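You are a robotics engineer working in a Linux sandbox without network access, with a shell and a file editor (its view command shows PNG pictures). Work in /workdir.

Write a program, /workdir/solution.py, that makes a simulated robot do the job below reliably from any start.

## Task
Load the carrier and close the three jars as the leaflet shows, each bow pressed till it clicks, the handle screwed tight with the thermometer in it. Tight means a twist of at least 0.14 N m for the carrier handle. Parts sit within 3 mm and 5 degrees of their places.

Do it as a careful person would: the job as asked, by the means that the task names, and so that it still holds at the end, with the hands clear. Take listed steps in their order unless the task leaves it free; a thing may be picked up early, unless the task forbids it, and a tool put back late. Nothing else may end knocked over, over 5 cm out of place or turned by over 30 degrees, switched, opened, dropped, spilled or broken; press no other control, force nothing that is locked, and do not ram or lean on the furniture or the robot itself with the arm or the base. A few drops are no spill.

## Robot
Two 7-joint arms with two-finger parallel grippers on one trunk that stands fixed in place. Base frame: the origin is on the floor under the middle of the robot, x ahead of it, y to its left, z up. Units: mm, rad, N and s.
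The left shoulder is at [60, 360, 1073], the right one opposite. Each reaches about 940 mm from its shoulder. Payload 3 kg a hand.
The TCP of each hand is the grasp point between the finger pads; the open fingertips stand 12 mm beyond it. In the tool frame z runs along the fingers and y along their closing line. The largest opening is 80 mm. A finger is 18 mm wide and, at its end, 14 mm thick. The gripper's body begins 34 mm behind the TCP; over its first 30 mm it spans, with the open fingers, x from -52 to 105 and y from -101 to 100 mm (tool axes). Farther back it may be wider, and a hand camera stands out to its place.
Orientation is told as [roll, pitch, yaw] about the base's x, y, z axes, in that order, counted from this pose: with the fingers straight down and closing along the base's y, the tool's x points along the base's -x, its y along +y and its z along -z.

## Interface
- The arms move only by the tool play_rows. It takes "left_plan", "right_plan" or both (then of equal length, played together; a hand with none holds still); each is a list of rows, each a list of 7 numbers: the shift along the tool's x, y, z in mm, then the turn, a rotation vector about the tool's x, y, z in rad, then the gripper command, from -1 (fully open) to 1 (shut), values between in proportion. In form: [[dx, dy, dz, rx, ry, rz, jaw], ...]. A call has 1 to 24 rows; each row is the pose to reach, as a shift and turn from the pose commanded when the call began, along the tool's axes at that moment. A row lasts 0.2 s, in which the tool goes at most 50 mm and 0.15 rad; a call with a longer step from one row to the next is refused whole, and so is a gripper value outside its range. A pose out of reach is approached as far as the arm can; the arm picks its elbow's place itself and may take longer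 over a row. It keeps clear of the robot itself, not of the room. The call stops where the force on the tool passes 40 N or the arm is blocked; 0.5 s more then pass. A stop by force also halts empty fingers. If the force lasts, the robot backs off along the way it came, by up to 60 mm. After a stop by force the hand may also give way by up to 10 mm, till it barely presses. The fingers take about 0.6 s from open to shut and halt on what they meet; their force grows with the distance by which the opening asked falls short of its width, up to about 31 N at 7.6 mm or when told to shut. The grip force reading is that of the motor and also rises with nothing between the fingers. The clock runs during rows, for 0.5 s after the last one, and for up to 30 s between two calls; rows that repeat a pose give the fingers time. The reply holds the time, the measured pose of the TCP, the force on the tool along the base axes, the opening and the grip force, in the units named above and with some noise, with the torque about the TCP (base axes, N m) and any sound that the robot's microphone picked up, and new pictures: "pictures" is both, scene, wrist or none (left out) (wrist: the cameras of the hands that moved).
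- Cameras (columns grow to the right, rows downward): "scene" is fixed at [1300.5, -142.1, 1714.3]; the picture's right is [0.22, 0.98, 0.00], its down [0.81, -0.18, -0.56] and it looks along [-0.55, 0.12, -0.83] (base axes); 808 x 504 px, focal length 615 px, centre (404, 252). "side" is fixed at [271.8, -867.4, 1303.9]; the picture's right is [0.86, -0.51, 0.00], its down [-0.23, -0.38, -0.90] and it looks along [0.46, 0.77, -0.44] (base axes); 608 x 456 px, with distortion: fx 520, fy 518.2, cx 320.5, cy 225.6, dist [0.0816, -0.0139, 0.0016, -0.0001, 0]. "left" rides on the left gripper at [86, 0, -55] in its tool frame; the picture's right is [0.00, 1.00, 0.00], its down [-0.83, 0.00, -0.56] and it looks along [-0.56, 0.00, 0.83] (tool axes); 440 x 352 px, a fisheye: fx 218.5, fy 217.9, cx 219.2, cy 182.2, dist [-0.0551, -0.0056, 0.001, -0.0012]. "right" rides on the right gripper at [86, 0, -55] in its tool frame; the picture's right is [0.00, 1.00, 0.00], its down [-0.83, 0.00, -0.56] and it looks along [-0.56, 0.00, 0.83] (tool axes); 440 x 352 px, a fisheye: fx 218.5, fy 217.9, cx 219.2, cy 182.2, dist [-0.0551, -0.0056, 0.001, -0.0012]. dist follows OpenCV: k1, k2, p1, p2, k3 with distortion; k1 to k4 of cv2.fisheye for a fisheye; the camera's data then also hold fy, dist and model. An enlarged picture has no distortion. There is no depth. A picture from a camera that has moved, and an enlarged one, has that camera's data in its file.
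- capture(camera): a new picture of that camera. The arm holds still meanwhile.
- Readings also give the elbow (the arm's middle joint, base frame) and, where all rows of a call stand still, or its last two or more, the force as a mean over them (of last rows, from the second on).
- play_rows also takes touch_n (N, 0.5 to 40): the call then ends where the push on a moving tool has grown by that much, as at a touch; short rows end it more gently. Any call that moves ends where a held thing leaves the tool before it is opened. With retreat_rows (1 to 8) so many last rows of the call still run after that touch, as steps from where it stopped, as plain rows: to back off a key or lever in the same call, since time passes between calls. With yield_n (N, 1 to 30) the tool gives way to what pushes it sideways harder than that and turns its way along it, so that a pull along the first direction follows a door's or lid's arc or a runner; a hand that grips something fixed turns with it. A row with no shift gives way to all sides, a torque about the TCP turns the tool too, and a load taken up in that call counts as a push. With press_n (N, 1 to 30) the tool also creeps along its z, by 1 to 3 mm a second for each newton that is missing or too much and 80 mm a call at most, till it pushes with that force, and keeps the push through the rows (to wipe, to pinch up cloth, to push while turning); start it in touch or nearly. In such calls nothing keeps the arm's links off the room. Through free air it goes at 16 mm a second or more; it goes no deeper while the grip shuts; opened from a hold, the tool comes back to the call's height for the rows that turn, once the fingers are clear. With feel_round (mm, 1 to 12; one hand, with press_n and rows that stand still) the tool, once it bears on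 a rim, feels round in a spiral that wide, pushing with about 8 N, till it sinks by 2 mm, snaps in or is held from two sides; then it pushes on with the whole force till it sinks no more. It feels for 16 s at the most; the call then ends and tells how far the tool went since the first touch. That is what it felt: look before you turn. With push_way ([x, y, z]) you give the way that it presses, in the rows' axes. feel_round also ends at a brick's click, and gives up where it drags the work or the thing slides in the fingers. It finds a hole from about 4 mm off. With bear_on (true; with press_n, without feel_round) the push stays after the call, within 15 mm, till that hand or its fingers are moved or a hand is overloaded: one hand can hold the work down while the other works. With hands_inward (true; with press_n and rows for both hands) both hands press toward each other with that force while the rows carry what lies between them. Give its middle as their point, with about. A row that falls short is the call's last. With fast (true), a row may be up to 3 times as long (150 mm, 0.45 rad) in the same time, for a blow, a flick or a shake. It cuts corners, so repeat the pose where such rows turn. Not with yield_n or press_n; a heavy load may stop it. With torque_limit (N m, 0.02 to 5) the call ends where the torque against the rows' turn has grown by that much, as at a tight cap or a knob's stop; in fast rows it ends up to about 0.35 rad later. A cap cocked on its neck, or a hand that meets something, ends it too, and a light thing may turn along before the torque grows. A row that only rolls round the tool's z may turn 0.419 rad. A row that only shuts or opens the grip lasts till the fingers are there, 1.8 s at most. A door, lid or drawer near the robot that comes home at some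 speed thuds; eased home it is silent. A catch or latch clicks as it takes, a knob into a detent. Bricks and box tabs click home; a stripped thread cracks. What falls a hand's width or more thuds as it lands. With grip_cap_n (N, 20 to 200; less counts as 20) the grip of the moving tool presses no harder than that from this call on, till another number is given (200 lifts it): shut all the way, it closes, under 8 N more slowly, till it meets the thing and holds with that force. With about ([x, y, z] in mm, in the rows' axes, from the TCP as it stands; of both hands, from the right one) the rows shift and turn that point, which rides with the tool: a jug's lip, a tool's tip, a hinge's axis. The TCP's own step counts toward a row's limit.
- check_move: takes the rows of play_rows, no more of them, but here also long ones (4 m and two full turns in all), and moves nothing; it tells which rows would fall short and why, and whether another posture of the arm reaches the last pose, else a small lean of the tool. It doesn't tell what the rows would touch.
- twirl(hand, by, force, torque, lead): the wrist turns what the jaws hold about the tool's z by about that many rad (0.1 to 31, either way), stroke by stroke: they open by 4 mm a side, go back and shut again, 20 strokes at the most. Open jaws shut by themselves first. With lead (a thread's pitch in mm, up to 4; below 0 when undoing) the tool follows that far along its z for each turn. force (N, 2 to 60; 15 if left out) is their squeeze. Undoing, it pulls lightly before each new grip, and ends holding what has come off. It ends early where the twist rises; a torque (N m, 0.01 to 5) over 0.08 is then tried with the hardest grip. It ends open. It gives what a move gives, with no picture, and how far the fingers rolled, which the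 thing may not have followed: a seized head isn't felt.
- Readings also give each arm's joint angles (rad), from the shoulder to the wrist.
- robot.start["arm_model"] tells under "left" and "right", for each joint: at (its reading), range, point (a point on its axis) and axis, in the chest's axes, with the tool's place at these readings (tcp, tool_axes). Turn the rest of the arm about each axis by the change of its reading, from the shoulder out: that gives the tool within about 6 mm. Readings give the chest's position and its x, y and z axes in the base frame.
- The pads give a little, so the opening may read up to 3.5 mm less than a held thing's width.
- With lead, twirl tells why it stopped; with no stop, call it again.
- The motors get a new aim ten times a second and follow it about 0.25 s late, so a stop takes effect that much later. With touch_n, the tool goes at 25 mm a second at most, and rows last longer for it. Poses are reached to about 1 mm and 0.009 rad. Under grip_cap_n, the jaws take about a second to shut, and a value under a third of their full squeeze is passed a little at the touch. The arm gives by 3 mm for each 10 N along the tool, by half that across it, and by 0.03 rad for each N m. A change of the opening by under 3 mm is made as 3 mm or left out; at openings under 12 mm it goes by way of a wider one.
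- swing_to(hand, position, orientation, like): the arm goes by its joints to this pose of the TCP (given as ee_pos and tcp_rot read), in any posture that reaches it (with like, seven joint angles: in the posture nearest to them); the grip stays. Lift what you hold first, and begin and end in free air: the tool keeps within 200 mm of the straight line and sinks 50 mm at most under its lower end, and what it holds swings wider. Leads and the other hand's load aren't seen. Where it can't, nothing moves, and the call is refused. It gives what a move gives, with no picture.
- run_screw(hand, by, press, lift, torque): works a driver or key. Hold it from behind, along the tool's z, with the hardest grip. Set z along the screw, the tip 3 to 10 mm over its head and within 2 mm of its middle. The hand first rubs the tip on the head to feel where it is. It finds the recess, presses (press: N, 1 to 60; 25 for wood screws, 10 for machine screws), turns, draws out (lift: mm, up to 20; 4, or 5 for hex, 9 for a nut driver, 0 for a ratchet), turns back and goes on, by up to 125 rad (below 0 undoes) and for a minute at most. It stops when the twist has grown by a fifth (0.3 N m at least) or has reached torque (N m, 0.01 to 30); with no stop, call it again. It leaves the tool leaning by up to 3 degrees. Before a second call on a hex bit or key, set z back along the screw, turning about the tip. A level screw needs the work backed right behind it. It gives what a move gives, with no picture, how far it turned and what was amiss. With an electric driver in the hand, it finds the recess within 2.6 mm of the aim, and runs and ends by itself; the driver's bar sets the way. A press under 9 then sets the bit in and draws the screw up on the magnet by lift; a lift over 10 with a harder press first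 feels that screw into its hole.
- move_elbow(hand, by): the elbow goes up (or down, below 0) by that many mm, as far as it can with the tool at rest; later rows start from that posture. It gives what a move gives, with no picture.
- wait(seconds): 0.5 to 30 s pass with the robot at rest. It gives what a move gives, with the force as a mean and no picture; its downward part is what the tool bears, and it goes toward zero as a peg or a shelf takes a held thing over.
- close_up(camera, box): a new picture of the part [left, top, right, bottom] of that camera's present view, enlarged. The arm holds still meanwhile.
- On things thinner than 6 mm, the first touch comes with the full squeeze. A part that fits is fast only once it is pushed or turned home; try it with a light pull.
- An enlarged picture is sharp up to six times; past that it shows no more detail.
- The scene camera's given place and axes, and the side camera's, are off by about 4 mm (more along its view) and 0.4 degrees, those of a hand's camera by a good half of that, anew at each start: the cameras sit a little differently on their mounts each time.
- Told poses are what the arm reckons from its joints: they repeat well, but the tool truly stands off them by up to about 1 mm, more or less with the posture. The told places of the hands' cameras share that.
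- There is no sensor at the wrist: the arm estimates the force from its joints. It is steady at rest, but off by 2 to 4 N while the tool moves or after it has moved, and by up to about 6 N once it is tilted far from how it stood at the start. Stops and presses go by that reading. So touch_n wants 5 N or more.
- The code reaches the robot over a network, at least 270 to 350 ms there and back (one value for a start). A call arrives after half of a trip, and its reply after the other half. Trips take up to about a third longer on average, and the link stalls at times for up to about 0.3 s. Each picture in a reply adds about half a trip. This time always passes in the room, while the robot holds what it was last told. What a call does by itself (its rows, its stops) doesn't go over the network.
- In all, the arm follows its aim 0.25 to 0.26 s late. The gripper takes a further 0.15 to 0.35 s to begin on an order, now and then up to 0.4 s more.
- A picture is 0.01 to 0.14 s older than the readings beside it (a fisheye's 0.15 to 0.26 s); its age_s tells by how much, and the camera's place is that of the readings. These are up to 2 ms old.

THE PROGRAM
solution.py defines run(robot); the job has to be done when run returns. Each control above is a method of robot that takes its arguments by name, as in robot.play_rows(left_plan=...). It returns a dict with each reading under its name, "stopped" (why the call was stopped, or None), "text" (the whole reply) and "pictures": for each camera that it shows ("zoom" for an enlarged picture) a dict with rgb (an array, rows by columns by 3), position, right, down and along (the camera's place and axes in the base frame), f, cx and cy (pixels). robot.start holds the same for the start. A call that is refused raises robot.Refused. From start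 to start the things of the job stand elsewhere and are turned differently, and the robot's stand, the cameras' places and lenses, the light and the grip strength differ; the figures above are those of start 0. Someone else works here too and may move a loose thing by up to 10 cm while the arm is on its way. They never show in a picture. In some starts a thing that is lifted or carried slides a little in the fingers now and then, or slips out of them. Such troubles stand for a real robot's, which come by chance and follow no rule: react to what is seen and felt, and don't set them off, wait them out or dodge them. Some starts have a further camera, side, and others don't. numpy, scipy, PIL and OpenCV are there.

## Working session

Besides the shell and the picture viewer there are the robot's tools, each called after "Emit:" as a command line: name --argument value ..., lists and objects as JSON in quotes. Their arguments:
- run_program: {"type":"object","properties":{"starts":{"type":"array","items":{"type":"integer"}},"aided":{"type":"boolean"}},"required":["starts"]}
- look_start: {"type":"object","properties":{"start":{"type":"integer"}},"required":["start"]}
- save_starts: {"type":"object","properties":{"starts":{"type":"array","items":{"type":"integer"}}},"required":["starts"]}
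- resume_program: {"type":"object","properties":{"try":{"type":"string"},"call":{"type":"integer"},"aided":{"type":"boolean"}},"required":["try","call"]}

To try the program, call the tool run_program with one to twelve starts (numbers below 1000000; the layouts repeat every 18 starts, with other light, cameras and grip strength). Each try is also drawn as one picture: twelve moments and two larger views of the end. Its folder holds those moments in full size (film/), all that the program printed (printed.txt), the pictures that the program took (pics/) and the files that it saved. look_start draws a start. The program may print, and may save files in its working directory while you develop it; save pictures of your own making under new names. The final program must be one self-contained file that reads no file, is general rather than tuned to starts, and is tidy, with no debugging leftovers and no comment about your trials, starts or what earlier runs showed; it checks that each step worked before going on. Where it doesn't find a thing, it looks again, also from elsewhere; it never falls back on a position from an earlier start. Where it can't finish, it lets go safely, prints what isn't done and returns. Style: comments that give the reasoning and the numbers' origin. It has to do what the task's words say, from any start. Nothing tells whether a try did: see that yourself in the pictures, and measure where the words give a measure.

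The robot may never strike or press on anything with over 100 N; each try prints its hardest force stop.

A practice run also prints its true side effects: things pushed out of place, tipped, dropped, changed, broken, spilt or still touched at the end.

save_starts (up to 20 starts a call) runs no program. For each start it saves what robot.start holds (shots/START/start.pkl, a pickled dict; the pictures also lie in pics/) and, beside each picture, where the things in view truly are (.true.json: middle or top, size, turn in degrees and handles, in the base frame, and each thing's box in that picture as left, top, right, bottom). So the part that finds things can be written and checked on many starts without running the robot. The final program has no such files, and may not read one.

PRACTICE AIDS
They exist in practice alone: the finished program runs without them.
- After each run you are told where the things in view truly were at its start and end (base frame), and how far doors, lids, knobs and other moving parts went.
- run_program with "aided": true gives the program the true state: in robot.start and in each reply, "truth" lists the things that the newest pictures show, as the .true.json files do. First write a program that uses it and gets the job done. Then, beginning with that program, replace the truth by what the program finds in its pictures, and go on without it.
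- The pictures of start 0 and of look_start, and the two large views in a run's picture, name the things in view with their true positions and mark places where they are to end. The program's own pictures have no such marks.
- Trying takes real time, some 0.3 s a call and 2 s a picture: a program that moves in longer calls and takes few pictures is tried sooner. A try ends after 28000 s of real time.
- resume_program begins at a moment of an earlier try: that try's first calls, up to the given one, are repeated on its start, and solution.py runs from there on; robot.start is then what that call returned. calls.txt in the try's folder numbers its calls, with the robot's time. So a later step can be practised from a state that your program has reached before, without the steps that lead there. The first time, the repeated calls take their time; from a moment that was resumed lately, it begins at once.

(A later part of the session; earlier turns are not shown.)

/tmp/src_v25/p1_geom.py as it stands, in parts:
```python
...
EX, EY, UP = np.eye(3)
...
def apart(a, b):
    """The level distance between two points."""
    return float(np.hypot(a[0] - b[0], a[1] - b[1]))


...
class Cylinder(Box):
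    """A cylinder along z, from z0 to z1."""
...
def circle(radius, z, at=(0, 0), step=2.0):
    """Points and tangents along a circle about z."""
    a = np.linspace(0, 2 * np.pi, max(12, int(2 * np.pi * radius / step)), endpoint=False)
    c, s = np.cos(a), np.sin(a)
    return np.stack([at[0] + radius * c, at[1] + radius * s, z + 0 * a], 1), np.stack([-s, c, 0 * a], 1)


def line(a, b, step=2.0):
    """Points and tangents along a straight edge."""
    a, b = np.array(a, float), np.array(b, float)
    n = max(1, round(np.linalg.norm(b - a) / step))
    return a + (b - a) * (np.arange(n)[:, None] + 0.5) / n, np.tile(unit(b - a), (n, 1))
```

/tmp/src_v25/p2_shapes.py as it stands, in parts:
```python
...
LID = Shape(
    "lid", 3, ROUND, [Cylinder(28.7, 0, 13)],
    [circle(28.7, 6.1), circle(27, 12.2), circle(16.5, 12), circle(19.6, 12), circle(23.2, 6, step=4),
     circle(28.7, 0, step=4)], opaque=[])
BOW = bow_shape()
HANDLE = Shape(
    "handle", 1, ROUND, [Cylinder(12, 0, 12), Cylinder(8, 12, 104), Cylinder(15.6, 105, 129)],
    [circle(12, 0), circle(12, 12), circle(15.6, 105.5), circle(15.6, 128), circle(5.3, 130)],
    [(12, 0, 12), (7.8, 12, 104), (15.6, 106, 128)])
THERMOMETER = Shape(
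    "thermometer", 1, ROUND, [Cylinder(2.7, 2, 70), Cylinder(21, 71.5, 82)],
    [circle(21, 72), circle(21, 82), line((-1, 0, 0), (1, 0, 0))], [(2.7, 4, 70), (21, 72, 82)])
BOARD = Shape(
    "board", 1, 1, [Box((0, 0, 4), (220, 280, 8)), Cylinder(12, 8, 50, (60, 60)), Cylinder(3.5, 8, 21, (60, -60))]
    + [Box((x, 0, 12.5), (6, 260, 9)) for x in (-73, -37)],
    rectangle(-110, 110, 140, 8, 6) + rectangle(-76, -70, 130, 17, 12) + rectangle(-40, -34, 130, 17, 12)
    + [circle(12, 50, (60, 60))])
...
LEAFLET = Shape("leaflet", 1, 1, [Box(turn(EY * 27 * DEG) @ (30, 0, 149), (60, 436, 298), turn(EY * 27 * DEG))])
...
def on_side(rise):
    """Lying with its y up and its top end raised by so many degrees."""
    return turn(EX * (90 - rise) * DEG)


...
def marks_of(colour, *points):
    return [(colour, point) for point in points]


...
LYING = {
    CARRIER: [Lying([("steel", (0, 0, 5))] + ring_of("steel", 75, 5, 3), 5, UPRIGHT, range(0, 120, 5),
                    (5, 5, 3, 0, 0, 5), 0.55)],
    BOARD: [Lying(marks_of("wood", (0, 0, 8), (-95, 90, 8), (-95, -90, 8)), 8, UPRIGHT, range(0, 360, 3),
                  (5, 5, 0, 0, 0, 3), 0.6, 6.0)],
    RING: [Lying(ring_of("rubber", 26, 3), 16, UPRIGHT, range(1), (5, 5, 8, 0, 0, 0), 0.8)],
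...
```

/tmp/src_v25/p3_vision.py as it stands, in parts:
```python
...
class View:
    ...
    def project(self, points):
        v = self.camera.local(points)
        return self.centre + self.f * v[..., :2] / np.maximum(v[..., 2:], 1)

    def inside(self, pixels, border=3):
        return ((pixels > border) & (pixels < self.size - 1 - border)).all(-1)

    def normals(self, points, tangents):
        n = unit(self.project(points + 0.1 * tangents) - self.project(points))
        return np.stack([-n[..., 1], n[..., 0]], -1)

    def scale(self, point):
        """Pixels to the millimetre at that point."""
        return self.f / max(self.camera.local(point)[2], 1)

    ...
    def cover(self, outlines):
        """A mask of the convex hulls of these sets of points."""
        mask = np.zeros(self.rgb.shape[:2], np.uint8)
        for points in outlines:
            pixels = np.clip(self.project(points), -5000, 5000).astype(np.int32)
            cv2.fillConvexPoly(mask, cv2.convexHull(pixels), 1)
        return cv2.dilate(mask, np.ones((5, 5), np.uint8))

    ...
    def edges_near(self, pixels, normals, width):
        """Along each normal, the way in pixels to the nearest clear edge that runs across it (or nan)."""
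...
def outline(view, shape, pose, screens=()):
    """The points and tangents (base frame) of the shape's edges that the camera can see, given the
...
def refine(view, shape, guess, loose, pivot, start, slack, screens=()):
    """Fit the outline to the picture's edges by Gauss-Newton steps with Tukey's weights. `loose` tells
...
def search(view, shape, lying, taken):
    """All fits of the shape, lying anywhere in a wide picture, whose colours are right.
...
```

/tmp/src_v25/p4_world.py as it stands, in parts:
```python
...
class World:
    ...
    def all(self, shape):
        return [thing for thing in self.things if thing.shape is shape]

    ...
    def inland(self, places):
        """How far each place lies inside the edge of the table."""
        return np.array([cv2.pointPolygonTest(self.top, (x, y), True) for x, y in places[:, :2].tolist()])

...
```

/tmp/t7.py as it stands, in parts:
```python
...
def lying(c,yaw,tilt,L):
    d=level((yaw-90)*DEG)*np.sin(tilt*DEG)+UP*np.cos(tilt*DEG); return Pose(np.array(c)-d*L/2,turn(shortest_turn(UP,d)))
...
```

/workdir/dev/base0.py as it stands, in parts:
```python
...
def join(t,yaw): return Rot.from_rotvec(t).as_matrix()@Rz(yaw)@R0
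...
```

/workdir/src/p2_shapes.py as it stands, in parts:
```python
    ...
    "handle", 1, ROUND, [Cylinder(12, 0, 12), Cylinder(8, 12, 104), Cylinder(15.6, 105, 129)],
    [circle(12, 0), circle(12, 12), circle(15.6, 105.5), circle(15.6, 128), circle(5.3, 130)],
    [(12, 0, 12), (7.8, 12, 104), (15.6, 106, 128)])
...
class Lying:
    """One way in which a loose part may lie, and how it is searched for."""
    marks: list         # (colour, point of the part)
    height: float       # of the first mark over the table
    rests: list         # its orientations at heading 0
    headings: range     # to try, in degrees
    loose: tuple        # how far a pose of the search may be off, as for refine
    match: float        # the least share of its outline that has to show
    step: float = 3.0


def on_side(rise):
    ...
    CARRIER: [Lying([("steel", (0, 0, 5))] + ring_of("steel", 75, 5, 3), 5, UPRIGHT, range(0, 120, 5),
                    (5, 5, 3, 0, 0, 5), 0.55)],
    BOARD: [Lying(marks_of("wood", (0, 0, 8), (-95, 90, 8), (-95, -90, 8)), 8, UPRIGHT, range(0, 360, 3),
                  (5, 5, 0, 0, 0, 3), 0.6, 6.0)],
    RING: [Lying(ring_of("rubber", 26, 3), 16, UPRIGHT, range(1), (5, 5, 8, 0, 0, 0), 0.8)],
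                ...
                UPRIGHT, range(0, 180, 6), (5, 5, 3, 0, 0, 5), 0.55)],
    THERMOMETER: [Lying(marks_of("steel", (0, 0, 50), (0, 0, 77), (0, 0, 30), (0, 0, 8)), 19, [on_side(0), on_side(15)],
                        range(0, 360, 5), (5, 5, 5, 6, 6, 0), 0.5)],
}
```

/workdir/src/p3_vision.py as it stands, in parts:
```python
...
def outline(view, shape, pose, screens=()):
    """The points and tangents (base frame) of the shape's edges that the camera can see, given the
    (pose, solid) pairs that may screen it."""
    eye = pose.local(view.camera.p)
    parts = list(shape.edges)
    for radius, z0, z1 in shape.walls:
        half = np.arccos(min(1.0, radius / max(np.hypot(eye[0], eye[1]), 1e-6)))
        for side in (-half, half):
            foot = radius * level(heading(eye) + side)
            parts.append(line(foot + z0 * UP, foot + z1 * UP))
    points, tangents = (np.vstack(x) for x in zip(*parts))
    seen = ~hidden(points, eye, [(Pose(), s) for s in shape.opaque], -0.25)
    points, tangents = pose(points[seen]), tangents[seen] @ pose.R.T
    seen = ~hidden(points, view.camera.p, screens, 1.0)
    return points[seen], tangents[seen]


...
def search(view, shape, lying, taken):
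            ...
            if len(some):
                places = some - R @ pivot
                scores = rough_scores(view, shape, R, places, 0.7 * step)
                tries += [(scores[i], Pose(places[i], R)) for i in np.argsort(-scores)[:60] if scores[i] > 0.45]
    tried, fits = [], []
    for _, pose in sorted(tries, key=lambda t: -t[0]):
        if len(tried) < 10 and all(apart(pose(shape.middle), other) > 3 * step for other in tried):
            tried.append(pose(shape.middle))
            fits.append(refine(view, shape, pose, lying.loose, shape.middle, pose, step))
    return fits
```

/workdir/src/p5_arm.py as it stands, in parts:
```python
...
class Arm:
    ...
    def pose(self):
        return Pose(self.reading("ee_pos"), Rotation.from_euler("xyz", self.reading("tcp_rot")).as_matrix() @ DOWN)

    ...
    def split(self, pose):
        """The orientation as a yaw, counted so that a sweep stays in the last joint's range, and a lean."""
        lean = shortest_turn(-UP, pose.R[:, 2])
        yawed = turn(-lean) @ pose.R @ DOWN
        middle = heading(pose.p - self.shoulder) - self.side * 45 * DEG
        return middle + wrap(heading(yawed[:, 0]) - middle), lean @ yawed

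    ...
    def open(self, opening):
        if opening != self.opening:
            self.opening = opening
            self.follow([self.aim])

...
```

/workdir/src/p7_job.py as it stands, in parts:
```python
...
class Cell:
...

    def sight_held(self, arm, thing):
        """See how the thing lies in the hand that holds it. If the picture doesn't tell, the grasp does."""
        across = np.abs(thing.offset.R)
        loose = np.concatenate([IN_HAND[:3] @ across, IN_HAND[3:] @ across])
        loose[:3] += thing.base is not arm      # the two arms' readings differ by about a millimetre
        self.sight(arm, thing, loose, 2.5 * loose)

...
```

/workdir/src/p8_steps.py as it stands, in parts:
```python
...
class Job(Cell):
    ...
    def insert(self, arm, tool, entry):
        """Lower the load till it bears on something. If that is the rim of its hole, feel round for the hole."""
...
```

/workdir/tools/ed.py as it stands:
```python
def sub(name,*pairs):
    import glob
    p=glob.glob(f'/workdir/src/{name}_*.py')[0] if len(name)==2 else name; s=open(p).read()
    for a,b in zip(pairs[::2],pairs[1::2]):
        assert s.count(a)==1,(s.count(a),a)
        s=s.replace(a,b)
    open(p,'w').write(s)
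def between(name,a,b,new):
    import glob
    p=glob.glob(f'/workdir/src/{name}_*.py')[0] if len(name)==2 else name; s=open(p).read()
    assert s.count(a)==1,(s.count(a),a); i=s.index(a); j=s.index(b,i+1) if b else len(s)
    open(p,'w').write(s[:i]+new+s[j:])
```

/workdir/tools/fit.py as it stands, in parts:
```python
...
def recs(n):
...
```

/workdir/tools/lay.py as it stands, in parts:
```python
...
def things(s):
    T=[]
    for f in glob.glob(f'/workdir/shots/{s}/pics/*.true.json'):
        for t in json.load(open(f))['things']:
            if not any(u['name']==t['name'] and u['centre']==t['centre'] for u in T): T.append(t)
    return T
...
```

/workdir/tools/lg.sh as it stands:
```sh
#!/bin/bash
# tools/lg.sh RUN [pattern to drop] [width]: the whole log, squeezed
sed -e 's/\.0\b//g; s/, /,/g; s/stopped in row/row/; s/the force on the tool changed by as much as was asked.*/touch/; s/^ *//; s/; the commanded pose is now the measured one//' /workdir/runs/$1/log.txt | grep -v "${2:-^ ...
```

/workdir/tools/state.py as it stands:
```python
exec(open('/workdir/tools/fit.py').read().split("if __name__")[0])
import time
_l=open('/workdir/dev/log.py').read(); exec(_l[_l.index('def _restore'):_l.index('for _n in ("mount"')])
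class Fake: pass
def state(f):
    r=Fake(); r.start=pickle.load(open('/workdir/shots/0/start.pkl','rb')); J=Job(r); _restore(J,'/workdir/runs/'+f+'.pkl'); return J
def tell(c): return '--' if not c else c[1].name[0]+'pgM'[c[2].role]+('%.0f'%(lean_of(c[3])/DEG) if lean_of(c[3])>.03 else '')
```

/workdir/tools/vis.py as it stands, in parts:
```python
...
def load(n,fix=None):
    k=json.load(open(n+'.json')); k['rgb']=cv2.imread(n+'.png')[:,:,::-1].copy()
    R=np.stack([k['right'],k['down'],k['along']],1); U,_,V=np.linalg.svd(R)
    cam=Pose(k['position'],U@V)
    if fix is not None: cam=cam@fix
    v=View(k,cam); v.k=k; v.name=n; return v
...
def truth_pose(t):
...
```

```bash
cd /workdir && tools/lg.sh 029_start8 " carrier loose" 165 | awk 'NR<=36 || /^(TROUBLE|screw|tighten|GOT|END)|twirl|press_n|move_elbow|swing/'; grep -A3 press_n runs/029_start8/log.txt | cut -c1-150
```

```text
pick handle@[871,-81,756]
c398 t=755 r 2  p=[817.7,-44.2,866.9] r=[-0,-25,19] F=[-1.9,-0.8,-0.9] Tz=0.14 w=32 J=[1.1,-0.6,-0.3]  
c399 t=757 r 1  p=[817.3,-43.6,866.3] r=[0,-25,19] F=[0,0.2,-1.2] Tz=0.11 w=42.1 J=[1.1,-0.6,-0.3]  
v001 handle loose=[4,1.5,4,4,4,0] m=0.60/229 at=[867,-81.2,758.7] d=[-3.8,-0.4,-2.4] rot=[-2.6,-1,2.6] 0.8s
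v001 handle loose=[4,1.5,4,4,4,0] m=0.62/221 at=[869.7,-80.9,756.5] d=[-1.2,-0.2,1.8] rot=[-4.3,-1.5,0.4] 0.7s
v001 handle loose=[4,4,4,6,6,0] m=0.62/221 at=[869.2,-81,756.9] d=[-1.6,-0.2,1.1] rot=[0.6,0.3,0.8] 1.6s
v001 handle loose=[4,1.5,4,4,4,0] m=0.58/224 at=[866.6,-80.1,758.7] d=[-2.6,0.9,-2.4] rot=[-3.7,-1.4,0.4] 0.7s
v001 handle loose=[4,1.5,4,4,4,0] m=0.60/213 at=[868.7,-79.8,757] d=[-0.5,1.2,2.3] rot=[-5.5,-2,-1.9] 0.7s
c401 t=763 r 2  p=[855.4,-30,843.3] r=[-0,-25,20] F=[-2,-0.2,-0.9] Tz=0.1 w=42.1 J=[1.3,-0.6,-0.2]  
c402 t=766 r 6 {'touch_n': 8} p=[855.3,-27.8,790.8] r=[0,-25,20] F=[-0.7,1.2,-1.2] Tz=0.09 w=42.1 J=[1.4,-0.6,-0.2]  
c403 t=768 r 4 {'touch_n': 8} p=[855.1,-29,778.8] r=[-0,-25,20] F=[-0.7,-0.4,0.2] Tz=0.2 w=42.1 J=[1.4,-0.6,-0.2]  
v002 handle loose=[2,1.5,2,2,2,0] m=0.58/166 at=[870.4,-81.1,756.4] d=[0.7,-0.2,-0.1] rot=[1.5,0.6,0.6] 0.4s
c405 t=771 r 1  p=[855.2,-29.2,778.3] r=[-0,-25,20] F=[-0.9,1.6,0] Tz=0.15 w=24.5 J=[1.4,-0.6,-0.2]  
GOT handle@[870,-80,756] right role=2 spot=[0,13.5,117.5] lean=25 w=24.5 in tool [4.7,0,8.6]
put_aside right
c406 t=773 r 3  p=[855.5,-29.1,843.3] r=[0,-25,20] F=[-1.8,0.7,-3.3] Tz=-0.03 w=24.5 J=[1.3,-0.6,-0.2]  
c407 t=778 r 20  p=[584.6,-388.6,844] r=[0,-25,20] F=[-1.9,1.1,-2.1] Tz=0.07 w=24.5 J=[0.3,-0.4,-1.7]  
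c408 t=781 r 6 {'touch_n': 8} p=[585.6,-388.6,790.6] r=[0,-25,20] F=[-0.1,0.5,-0.5] Tz=0.12 w=24.5 J=[0.5,-0.3,-1.9]  
c409 t=783 r 6 {'touch_n': 6} p=[585.6,-388.3,778.9] r=[0,-25,20] F=[-1.6,0.5,-1.3] Tz=0.24 w=24.5 J=[0.5,-0.3,-2]  
c410 t=785 r 1  p=[585.6,-388.3,779] r=[0,-25,20] F=[-1.6,0.6,-0.4] Tz=0.24 w=42.5 J=[0.5,-0.3,-2]  
c411 t=786 r 2  p=[585.5,-388.5,842.8] r=[0,-25,20] F=[-0.3,1.3,-2] Tz=-0.03 w=42.5 J=[0.4,-0.4,-1.7]  
pick handle@[600,-439,756]
c412 t=791 r 18  p=[598.3,-434.8,860] r=[0,-0,110] F=[-0.1,0.7,-0.5] Tz=0.04 w=42.5 J=[0.4,-0.5,-2.3]  
c413 t=792 r 1  p=[598.3,-434.7,860] r=[0,-0,110] F=[-0.1,0.6,-0.4] Tz=0.03 w=32.4 J=[0.4,-0.5,-2.3]  
v003 handle loose=[4,1.5,4,4,4,0] m=0.60/244 at=[599.5,-441.4,754.3] d=[-0.6,-2,-0.5] rot=[-0.4,-0.2,0.7] 0.8s
v003 handle loose=[4,4,4,6,6,0] m=0.60/243 at=[599.5,-441.4,754.3] d=[-0.6,-2,-1.7] rot=[1.3,0.5,0.7] 1.7s
v003 handle loose=[4,1.5,4,4,4,0] m=0.61/244 at=[599.5,-441.4,754.3] d=[0,-0,-0.5] rot=[-0.4,-0.2,0] 0.7s
c415 t=797 r 1  p=[597.7,-435.6,840.4] r=[-0,-2,111] F=[-0.5,0.7,-1] Tz=0.13 w=32.4 J=[0.4,-0.5,-2.4]  
c416 t=801 r 8 {'touch_n': 8} p=[597.4,-436.2,770.2] r=[-0,-1,111] F=[-0.7,-0.7,0.1] Tz=0.09 w=32.4 J=[0.6,-0.4,-2.5]  
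c417 t=802 r 4 {'touch_n': 8} p=[597.5,-436.7,759] r=[-0,-2,111] F=[-0.9,-0.6,-0.2] Tz=0.2 w=32.4 J=[0.6,-0.4,-2.5]  
v004 handle loose=[2,1.5,2,2,2,0] m=0.81/186 at=[599.2,-441.3,754.8] d=[-0.3,0.1,0.5] rot=[1,0.4,0] 0.5s
c419 t=805 r 1  p=[597.5,-436.8,759.1] r=[-0,-2,111] F=[-1.1,-0.5,-0.6] Tz=0.18 w=15.1 J=[0.6,-0.4,-2.5]  
GOT handle@[599,-441,755] right role=1 spot=[0,0,70] lean=2 w=15.1 in tool [-0.6,0,4]
hand_over right
c420 t=810 r 20  p=[598.6,-117.6,903.2] r=[-0,-23,100] F=[-3.2,-0.7,-2.2] Tz=-0.12 w=15.1 J=[0.4,-0.3,-2]  
c421 t=814 r 13  p=[599.4,199.8,902] r=[0,-45,90] F=[-3.4,0.7,-0.8] Tz=-0.32 w=15.1 J=[0.8,-0,-1.7]  
screw left handle
c440 t=893 l twirl {'hand': 'left','by': 12,'force': 25,'torque': 0.2,'lead': 1.25} p=[677.9,19.7,880.8] r=[-0,-0,144] F=[-0.6,-0.5,2.9] Tz=0.01 w=48.6 J=[0.9,0.7,-2
c441 t=946 l twirl {'hand': 'left','by': 12,'force': 25,'torque': 0.2,'lead': 1.25} p=[677.6,19.8,879.4] r=[-1,-0,176] F=[-1.8,-0.3,2.3] Tz=0.03 w=48.6 J=[0.8,0.6,-2
c442 t=972 l twirl {'hand': 'left','by': 12,'force': 25,'torque': 0.2,'lead': 1.25} p=[677.7,19.5,878.5] r=[0,1,-82] F=[-0.7,-1.8,-0.1] Tz=0 w=49.3 J=[0.7,0.3,-0.8] 
tighten left 
c449 t=983 l 20 {'press_n': 10,'torque_limit': 0.4} p=[676.8,20.6,875.8] r=[-0,0,-71] F=[-0.7,-0.5,2.8] Tz=-0.14 w=32 J=[0.7,0.2,-0.6] STOP row 3 (left hand): the to
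GOT thermometer@[767,-411,760] right role=1 spot=[0,0,48] lean=0 w=4.3 in tool [-0.4,-0,5.5]
END [492,17]
    c449 t=983 l 20 {'press_n': 10, 'torque_limit': 0.4} p=[676.8, 20.6, 875.8] r=[-0.0, 0.0, -71.0] F=[-0.7, -0.5, 2.8] Tz=-0.14 w=32.0 J=[0.7, 0.2, 
    c450 t=985 l 1  p=[676.7, 20.6, 875.8] r=[-0.0, 0.0, -71.0] F=[-1.4, -0.9, 2.3] Tz=0.01 w=50.0 J=[0.7, 0.2, -0.6]  
check left handle@[676.0, 21.0, 818.0] 
    c451 t=986 l 3  p=[676.6, 21.5, 935.1] r=[-0.0, 0.0, -71.0] F=[-0.6, -1.5, 0.9] Tz=0.02 w=50.0 J=[0.6, 0.3, -0.6]  
```

```bash
cd /workdir && cat > /tmp/e.py <<'E'
exec(open('/workdir/tools/state.py').read())
import copy
best={}
for f in sorted(glob.glob('/workdir/runs/02[4-9]_*/v*.pkl')):
    R=recs(f[:-4]); r=max(R,key=lambda r:r['match'])
    st=r['stage'][-1] if r['stage'] else ''
    if st=='pick': st+='_near' if max(r['loose'])<=2 else ''
    best.setdefault((r['shape'].name,st),[]).append((r['match'],f[:-4],r))
for k,v in sorted(best.items()): m=np.array([x[0] for x in v]); print(k,len(m),np.percentile(m,[0,10,50,100]).round(2))
for sh in (HANDLE,THERMOMETER):
  print(sh.name)
  groups=[('e',i) for i in range(len(sh.edges))]+[('w',i) for i in range(len(sh.walls))]
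  for st in ('pick','sight_held','check'):
    acc={g:[] for g in groups}
    for m,f,r in best[(sh.name,st)]:
        v=load(f)
        for g in groups:
            s=copy.copy(sh); s.edges=[sh.edges[g[1]]] if g[0]=='e' else []; s.walls=[sh.walls[g[1]]] if g[0]=='w' else []
            P,T=outline(v,s,r['fit'],r['screens'])
            if len(P)<2: continue
            ok=v.inside(v.project(P)); P,T=P[ok],T[ok]
            if len(P)<2: continue
            sc=v.scale(P[0]); o=v.edges_near(v.project(P),v.normals(P,T),max(1.5,.45*sc)); o2=v.edges_near(v.project(P),v.normals(P,T),1.5*sc)
            acc[g].append((len(P),(np.abs(o)<.7*max(1.5,.45*sc)).sum(),np.isfinite(o2).sum()))
    print(' ',st,' '.join('%s%d:%d/%.2f/%.2f'%(*g,np.mean(a,0)[0],*(np.sum(a,0)[1:]/np.sum(a,0)[0])) for g,a in acc.items() if a))
E
python3 /tmp/e.py; S=2 RAW=1 python3 tools/fit.py 2 029_start8/v003
```

```text
('bow', '') 7 [0.77 0.78 0.8  0.95]
('bow', 'check') 34 [0.84 0.87 0.92 0.95]
('bow', 'pick') 66 [0.76 0.85 0.93 0.97]
('bow', 'pick_near') 51 [0.78 0.86 0.91 0.97]
('bow', 'sight_held') 69 [0.71 0.79 0.87 0.96]
('carrier', '') 16 [0.93 0.93 0.95 0.97]
('carrier', 'calibrate') 81 [0.73 0.85 0.93 0.98]
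('carrier', 'check') 169 [0.76 0.87 0.94 0.99]
('carrier', 'fetch_carrier') 12 [0.94 0.95 0.95 0.97]
('carrier', 'pick') 12 [0.83 0.88 0.92 0.97]
('carrier', 'pick_near') 12 [0.73 0.74 0.82 0.93]
('carrier', 'put_on') 169 [0.76 0.84 0.93 0.99]
('carrier', 'screw') 11 [0.88 0.94 0.95 0.98]
('handle', 'check') 10 [0.59 0.63 0.7  0.73]
('handle', 'pick') 23 [0.57 0.6  0.65 0.79]
('handle', 'pick_near') 14 [0.58 0.69 0.79 0.89]
('handle', 'sight_held') 22 [0.64 0.67 0.71 0.78]
('jar', 'check') 39 [0.75 0.8  0.82 0.89]
('jar', 'pick') 54 [0.09 0.83 0.86 0.9 ]
('jar', 'pick_near') 53 [0.01 0.64 0.74 0.8 ]
('jar', 'sight_held') 39 [0.58 0.61 0.68 0.76]
('lid', 'check') 36 [0.74 0.76 0.83 0.9 ]
('lid', 'pick') 48 [0.02 0.76 0.8  0.9 ]
('lid', 'pick_near') 46 [0.01 0.64 0.74 0.8 ]
('lid', 'sight_held') 36 [0.52 0.56 0.65 0.71]
('ring', '') 9 [0.94 0.94 0.94 0.95]
('ring', 'check') 40 [0.76 0.91 0.95 0.99]
('ring', 'pick') 47 [0.93 0.93 0.95 0.98]
('ring', 'pick_near') 39 [0.89 0.91 0.94 0.98]
('ring', 'sight_held') 39 [0.8  0.81 0.85 0.91]
('thermometer', 'check') 10 [0.83 0.9  0.92 0.96]
('thermometer', 'pick') 20 [0.25 0.26 0.69 0.88]
('thermometer', 'pick_near') 13 [0.49 0.57 0.65 0.79]
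('thermometer', 'sight_held') 20 [0.77 0.8  0.84 0.89]
handle
  pick e0:27/0.71/0.81 e1:21/0.65/0.71 e2:30/0.36/0.75 e3:25/0.71/0.89 e4:14/0.63/0.92 w0:11/0.74/0.85 w1:89/0.69/0.92 w2:21/0.85/0.99
  sight_held e0:19/0.79/0.89 e1:27/0.87/0.92 e2:23/0.29/0.88 e3:24/0.68/0.88 e4:16/0.63/0.91 w0:11/0.67/0.87 w1:59/0.85/0.95 w2:16/0.91/0.97
  check e0:9/0.39/0.71 e1:25/0.71/0.74 e2:24/0.45/0.97 e3:28/0.56/0.88 e4:16/0.64/0.97 w0:10/0.52/0.65 w1:69/0.87/0.97 w2:22/0.93/0.99
thermometer
  pick e0:41/0.54/0.60 e1:35/0.58/0.63 w0:64/0.70/0.94 w1:9/0.65/0.73
  sight_held e0:27/0.87/0.92 e1:58/0.89/1.00 w0:33/0.66/0.97 w1:7/0.80/0.99
  check e0:30/0.93/0.94 e1:65/0.93/1.00 w1:10/0.92/1.00
```

View /tmp/m.png

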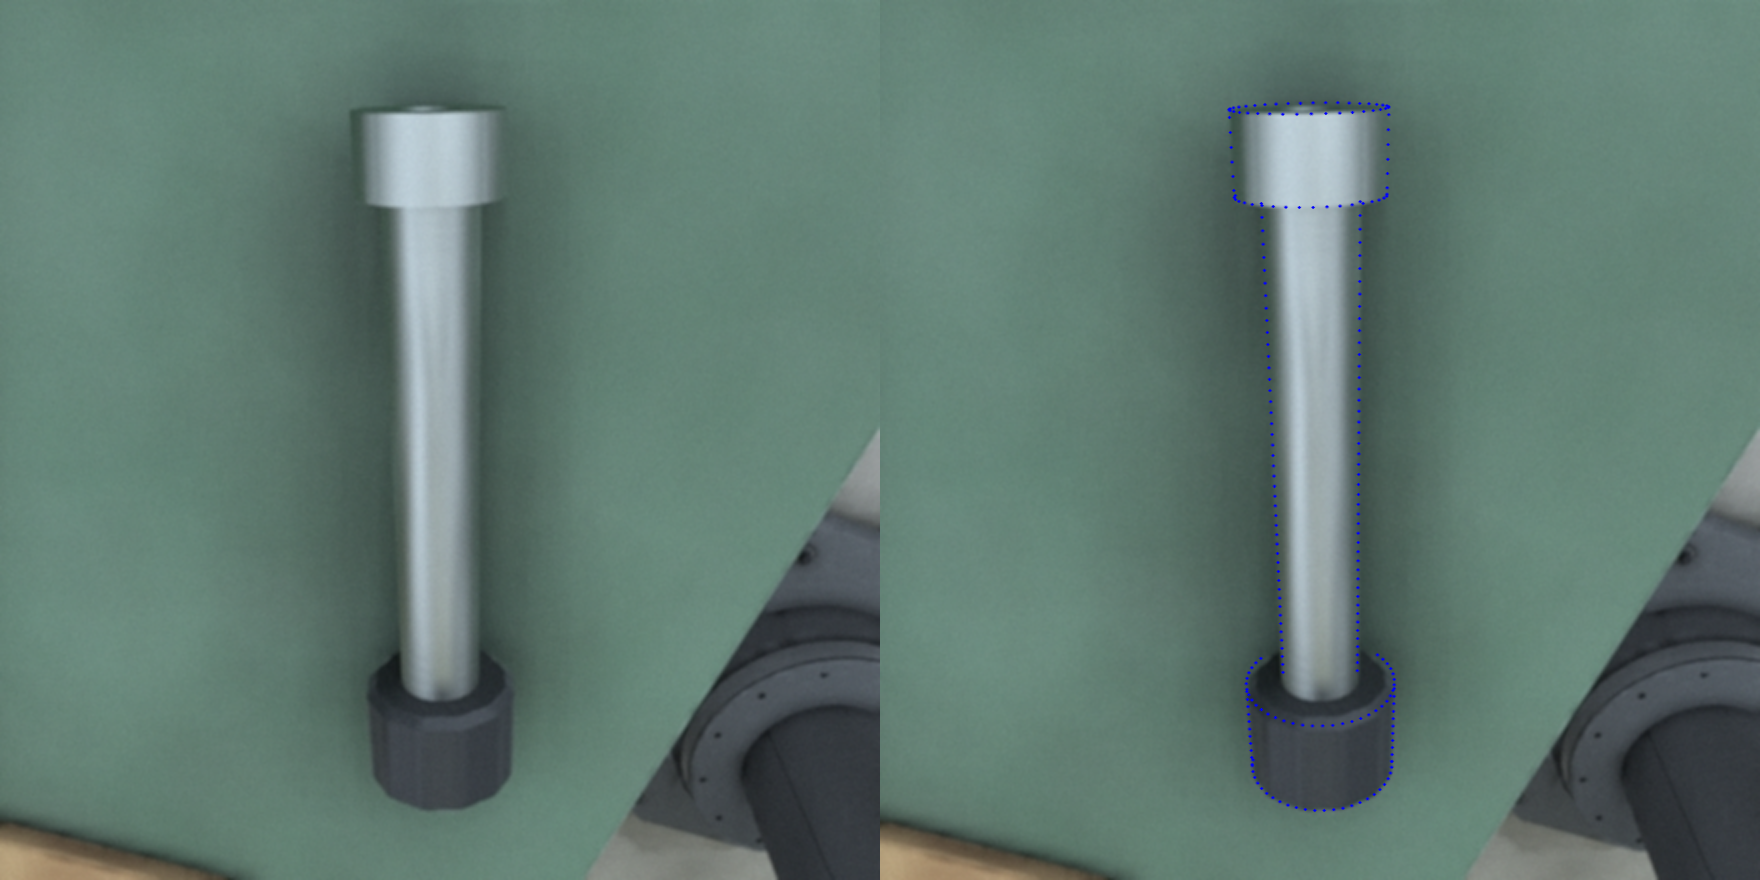

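```bash
cd /workdir && cat > /tmp/e.py <<'E'
exec(open('/workdir/tools/state.py').read())
import copy
best={}
for f in sorted(glob.glob('/workdir/runs/02[4-9]_*/v*.pkl')):
    R=recs(f[:-4]); r=max(R,key=lambda r:r['match'])
    if r['shape'] in (HANDLE,THERMOMETER): best.setdefault(r['shape'].name,[]).append((r['match'],f[:-4],r))
print([(round(m,2),f[14:]) for m,f,r in best['thermometer'] if m<.6])
V=[(load(f),r) for m,f,r in best['handle'] if r['stage'][-1]!='pick' or max(r['loose'])>2]
def rate(e):
    a=[]
    for v,r in V:
        s=copy.copy(HANDLE); s.edges=[e]; s.walls=[]; s.opaque=[Cylinder(11.7,0,12),Cylinder(7.8,12,104),Cylinder(14.5,106,127)]
        P,T=outline(v,s,r['fit'],r['screens'])
        if len(P)<2: continue
        ok=v.inside(v.project(P)); P,T=P[ok],T[ok]
        if len(P)<2: continue
        sc=v.scale(P[0]); o=v.edges_near(v.project(P),v.normals(P,T),max(1.5,.45*sc)); a.append((len(P),(np.abs(o)<.7*max(1.5,.45*sc)).sum()))
    a=np.sum(a,0); return a[1]/a[0]
for zs in (np.arange(103.5,107.1,.5),np.arange(126.5,130.6,.5)):
    rs=np.arange(13,16.3,.5); print('  ',rs)
    for z in zs: print(z,np.array([rate(circle(r,z)) for r in rs]))
E
python3 /tmp/e.py
```

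```text
[(0.25, '024_start13/v108'), (0.6, '024_start13/v111'), (0.49, '025_start1/v110'), (0.57, '025_start1/v112'), (0.32, '025_start15/v113'), (0.35, '025_start15/v116'), (0.25, '025_start6/v110'), (0.42, '025_start6/v112'), (0.31, '025_start7/v106'), (0.26, '025_start7/v109')]
   [13.  13.5 14.  14.5 15.  15.5 16. ]
103.5 [0.12 0.21 0.32 0.27 0.23 0.17 0.1 ]
104.0 [0.37 0.29 0.34 0.28 0.18 0.1  0.07]
104.5 [0.33 0.32 0.3  0.28 0.22 0.11 0.08]
105.0 [0.27 0.44 0.23 0.24 0.3  0.2  0.14]
105.5 [0.22 0.28 0.22 0.2  0.35 0.35 0.2 ]
106.0 [0.17 0.16 0.26 0.25 0.35 0.39 0.2 ]Traceback (most recent call last):
  File "/tmp/e.py", line 21, in <module>
    for z in zs: print(z,np.array([rate(circle(r,z)) for r in rs]))
                                   ~~~~^^^^^^^^^^^^^
  File "/tmp/e.py", line 18, in rate
    a=np.sum(a,0); return a[1]/a[0]
                          ~^^^
IndexError: invalid index to scalar variable.
```

```bash
cd /workdir && grep -h -A12 "v106 thermo" runs/025_start7/log.txt | sed -e 's/\.0\b//g; s/, /,/g; s/^ *//' | cut -c1-140 | grep -v "^c" ; grep -h "v11[0-3] thermo" runs/025_start7/log.txt| sed -e 's/\.0\b//g; s/, /,/g; s/^ *//' | cut -c1-140;  grep -o "thermometer@[^]]*]" runs/025_start7/log.txt | uniq | head -5; python3 tools/fit.py 4 025_start7/v106 025_start7/v109 025_start15/v113 025_start15/v116 025_start6/v110 025_start6/v112 024_start13/v108 025_start1/v110
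```

```text
v106 thermometer loose=[4,1.5,4,4,4,0] m=0.31/134 at=[894.8,-248.4,763] d=[-7,12,1.9] rot=[-5.5,-1.1,5.3] 0.7s
v106 thermometer loose=[4,1.5,4,4,4,0] m=0.20/124 at=[894.7,-260.9,752.5] d=[-7,-0.4,-1] rot=[-4.5,-1.2,5.8] 0.6s
v106 thermometer loose=[4,1.5,4,4,4,0] m=0.30/122 at=[890.6,-250.1,768.4] d=[-11.2,10.4,-1] rot=[-0.1,0,-1.7] 0.6s
v106 thermometer loose=[4,1.5,4,4,4,0] m=0.31/118 at=[896.2,-249.2,761] d=[-5.5,11.3,-0.4] rot=[-0.5,0,-1.9] 0.6s
v106 thermometer loose=[4,4,4,6,6,0] m=0.24/141 at=[893.4,-259.6,754.5] d=[-8.4,0.9,-6.6] rot=[-4.5,-1.3,6.1] 0.7s
v106 thermometer loose=[4,1.5,4,4,4,0] m=0.30/135 at=[893.8,-247.8,764.5] d=[0.4,11.8,3] rot=[-3.5,-0.4,1] 0.6s
v106 thermometer loose=[4,1.5,4,4,4,0] m=0.19/129 at=[894,-259.5,753.6] d=[0.7,0,0.1] rot=[-1.8,-0.7,2.2] 0.6s
v106 thermometer loose=[4,1.5,4,4,4,0] m=0.28/126 at=[895.6,-249.8,761.8] d=[2.2,9.8,0.4] rot=[2.6,-0.1,-5.8] 0.6s
lose thermometer@[902,-260,761]
find_parts  thermometer
things carrier@[683,18,752] leaflet@[1069,-7,860] board@[764,-225,765]
find_parts  thermometer
things carrier@[683,18,752] leaflet@[1069,-7,860] board@[764,-225,765] thermometer@[707,-109,761]
pick thermometer@[707,-109,761]
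v109 thermometer loose=[4,1.5,4,4,4,0] m=0.19/169 at=[708,-113.2,760.6] d=[0.7,-4.3,-0.5] rot=[1,-2,3.8] 0.7s
v109 thermometer loose=[4,1.5,4,4,4,0] m=0.21/133 at=[707.6,-114.9,752.9] d=[0.2,-6,-0.6] rot=[0.9,-2,3.7] 0.6s
v111 thermometer loose=[4,1.5,4,4,4,0] m=0.57/153 at=[566.8,-184.6,754.2] d=[-1.3,-0.3,0.8] rot=[1.5,-2.4,0.4] 0.7s
v111 thermometer loose=[4,1.5,4,4,4,0] m=0.84/161 at=[568.1,-183.9,761.2] d=[-0.1,0.4,-0.2] rot=[0,-0.1,0.4] 0.6s
v112 thermometer loose=[2,1.5,2,2,2,0] m=0.68/75 at=[568.2,-184.4,761.2] d=[0.1,-0.5,-0] rot=[0.2,-0.3,0.1] 0.4s
v113 thermometer loose=[2,3,3,2.5,1.5,0] m=0.87/127 at=[601.3,198.2,882.5] d=[1.1,-1,0.3] rot=[-0.9,-0.3,0.3] 0.5s
thermometer@[902.0, -260.0, 761.0]
thermometer@[707.0, -109.0, 761.0]
thermometer@[568.0, -184.0, 753.0]
thermometer@[568.0, -184.0, 761.0]
thermometer@[600.0, 199.0, 882.0]
```

View /tmp/m.png

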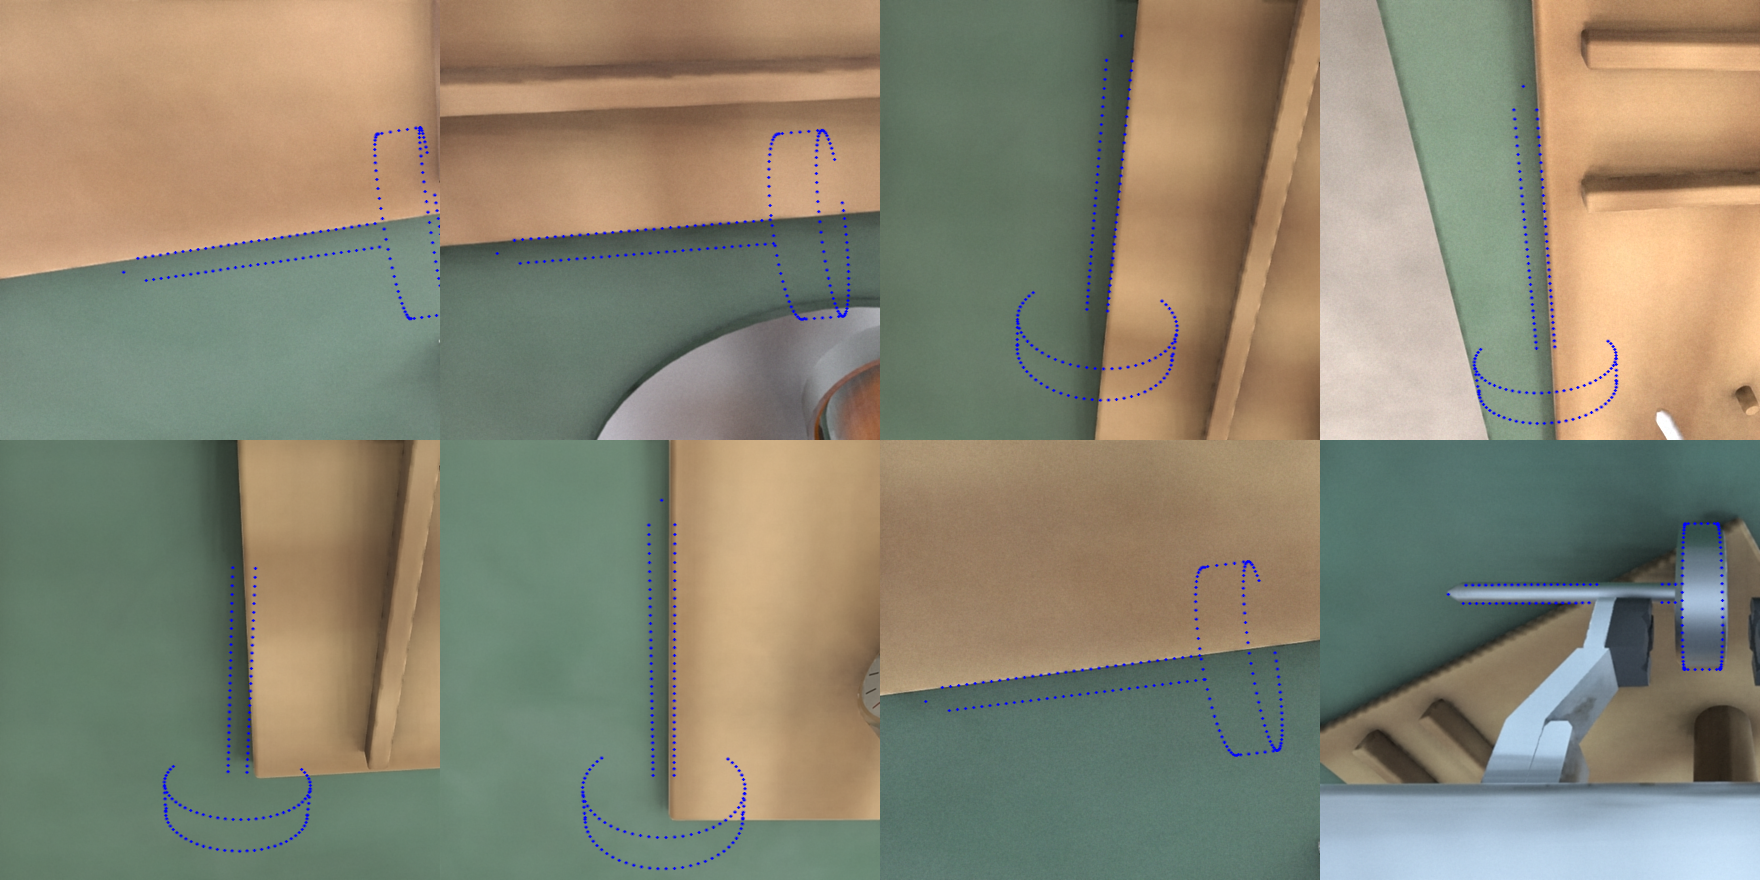

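```bash
cd /workdir && cat tools/lay.py | head -20; cat > tools/wide.py <<'E'
exec(open('/workdir/tools/state.py').read())
sys.path.insert(0,'/workdir/tools'); import lay,re
def surveys(pat):
    for d in sorted(glob.glob('/workdir/runs/'+pat)):
        ds=sorted(glob.glob(d+'/s0*.pkl'))
        if not ds or not os.path.exists(d+'/v008.png') or int(ds[0][-8:-4])>60: continue
        J=state(ds[0][14:-4]); s=int(d.split('start')[1])
        yield d,s,J,[load(d+'/v%03d'%i,J.arms[i>4].lens) for i in range(1,9)]
def evaluate(pat,shapes):
    for d,s,J,V in surveys(pat):
        T=[truth_pose(t) for t in lay.things(s%18)]; out=[]
        for sh in shapes:
            tr=[g(sh.middle) for k,g in T if k is sh]; order=list(LYING)
            known=[t.pose(k) for t in J.world.things if t.shape is not BOARD and (t.shape is LEAFLET or order.index(t.shape)<order.index(sh)) for k in t.shape.skins]
            for ly in LYING[sh][:1]:
                F=[f for v in V for f in search(v,sh,ly,v.cover(known))]
                good=[max([f.match for f in F if apart(f.pose(sh.middle),p)<8]+[0]) for p in tr]
                bad=max([f.match for f in F if all(apart(f.pose(sh.middle),p)>20 for p in tr) and J.world.inland(f.pose(sh.middle)[None])[0]>0]+[0])
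                out.append('%s %.2f/%.2f'%(sh.name[:4],min(good),bad))
        print(d[14:],*out,flush=True)
E
cat > /tmp/e.py <<'E'
exec(open('/workdir/tools/wide.py').read())
evaluate('02[45]_*',[HANDLE,LID,BOW,THERMOMETER])
E
time python3 /tmp/e.py
```

```text
import json,glob,numpy as np
def things(s):
    T=[]
    for f in glob.glob(f'/workdir/shots/{s}/pics/*.true.json'):
        for t in json.load(open(f))['things']:
            if not any(u['name']==t['name'] and u['centre']==t['centre'] for u in T): T.append(t)
    return T
if __name__=='__main__':
    SH={'L':np.array([60,360.]),'R':np.array([60,-360.])}
    for s in range(18):
        T=things(s); out=[]
        c=[t for t in T if t['name']=='jar carrier'][0]
        for n,k in (('small jar','J'),('glass lid','L'),('spring','B'),('rubber','R'),('carrier handle','H'),('dial','T')):
            out.append(k+':'+','.join('%d%s'%min((np.linalg.norm(np.array(t['centre'][:2])-SH[h]),h) for h in SH) for t in T if t['name'].startswith(n)))
        lf=[t for t in T if 'leaf' in t['name']]
        print(s,c['centre'][:2],' '.join(out),[(t['centre'],t['size'],t['yaw'],t['tilt']) for t in lf],set(t['name'] for t in T)-{'jar carrier','small jar of apricots','rubber ring','glass lid','dial thermometer','spring bow','carrier handle','draining board','leaflet'})
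024_start13 hand 0.67/0.00 lid 0.66/0.00 bow 0.70/0.26 ther 0.69/0.72
025_start1 hand 0.68/0.00 lid 0.62/0.00 bow 0.62/0.33 ther 0.70/0.62
025_start10 hand 0.61/0.00 lid 0.67/0.00 bow 0.62/0.00 ther 0.73/0.57
025_start11 hand 0.68/0.00 lid 0.67/0.00 bow 0.64/0.34 ther 0.77/0.69
025_start12 hand 0.76/0.00 lid 0.63/0.00 bow 0.61/0.00 ther 0.62/0.63
025_start14 hand 0.74/0.32 lid 0.69/0.00 bow 0.68/0.00 ther 0.72/0.83
025_start15 hand 0.71/0.00 lid 0.62/0.00 bow 0.61/0.28 ther 0.65/0.75
025_start16 hand 0.63/0.00 lid 0.71/0.00 bow 0.76/0.00 ther 0.74/0.57
025_start3 hand 0.74/0.47 lid 0.59/0.00 bow 0.65/0.37 ther 0.73/0.69
025_start6 hand 0.66/0.00 lid 0.67/0.00 bow 0.63/0.00 ther 0.67/0.68
025_start7 hand 0.75/0.41 lid 0.71/0.00 bow 0.64/0.27 ther 0.64/0.69
025_start8 hand 0.70/0.00 lid 0.72/0.00 bow 0.65/0.00 ther 0.68/0.62
025_start9 hand 0.68/0.00 lid 0.61/0.00 bow 0.55/0.00 ther 0.65/0.59
real	3m17.293s
user	3m17.070s
sys	0m0.268s
```

```bash
cd /workdir && python3 - <<'E'
import sys; sys.path.insert(0,'/workdir/tools')
from ed import *
sub('p2','''marks_of("steel", (0, 0, 50), (0, 0, 77), (0, 0, 30), (0, 0, 8)), 19, [on_side(0), on_side(15)],
                        range(0, 360, 5),''','''marks_of("steel", (0, 0, 50), (10, 18, 77), (-10, 18, 77), (0, 0, 30), (0, 0, 8)), 19,
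                        [on_side(0), on_side(15)], range(0, 360, 5),''')
sub('p2','circle(15.6, 105.5), circle(15.6, 128)','circle(15.5, 106, step=3), circle(15.6, 128)')
# a wall's flanks are easily mistaken for any straight edge
sub('p3','parts.append(line(foot + z0 * UP, foot + z1 * UP))','parts.append(line(foot + z0 * UP, foot + z1 * UP, max(2, (z1 - z0) / 20)))')
sub('p3','''            fits.append(refine(view, shape, pose, lying.loose, shape.middle, pose, step))
    return fits''','''            fits.append(refine(view, shape, pose, lying.loose, shape.middle, pose, step))
    # A part that is cut off by the picture's border matches too easily.
    return [fit for fit in fits if fit.count >= lying.share * len(outline(view, shape, fit.pose)[0])]''')
sub('p2','''    step: float = 3.0
''','''    step: float = 3.0
    share: float = 0.8  # the least share of its outline that has to lie in the picture
''','''(5, 5, 0, 0, 0, 3), 0.6, 6.0)''','''(5, 5, 0, 0, 0, 3), 0.6, 6.0, 0.0)''','''(5, 5, 3, 0, 0, 5), 0.55)],
    BOARD''','''(5, 5, 3, 0, 0, 5), 0.55, 3.0, 0.0)],
    BOARD''')
E
cat > /tmp/e.py <<'E'
exec(open('/workdir/tools/wide.py').read())
evaluate('02[2345]_*',[HANDLE,THERMOMETER])
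E
time python3 /tmp/e.py
```

```text
023_start13 hand 0.63/0.00 ther 0.70/0.51
024_start13 hand 0.57/0.00 ther 0.65/0.43
025_start1 hand 0.63/0.00 ther 0.65/0.50
025_start10 hand 0.00/0.00 ther 0.68/0.37
025_start11 hand 0.65/0.00 ther 0.74/0.57
025_start12 hand 0.77/0.00 ther 0.56/0.41
025_start14 hand 0.69/0.00 ther 0.69/0.50
025_start15 hand 0.65/0.00 ther 0.59/0.56
025_start16 hand 0.60/0.00 ther 0.71/0.44
025_start3 hand 0.75/0.00 ther 0.68/0.42
025_start6 hand 0.63/0.00 ther 0.63/0.44
025_start7 hand 0.70/0.00 ther 0.57/0.51
025_start8 hand 0.61/0.00 ther 0.63/0.00
025_start9 hand 0.58/0.00 ther 0.60/0.45
real	2m27.387s
user	2m26.958s
sys	0m0.295s
```

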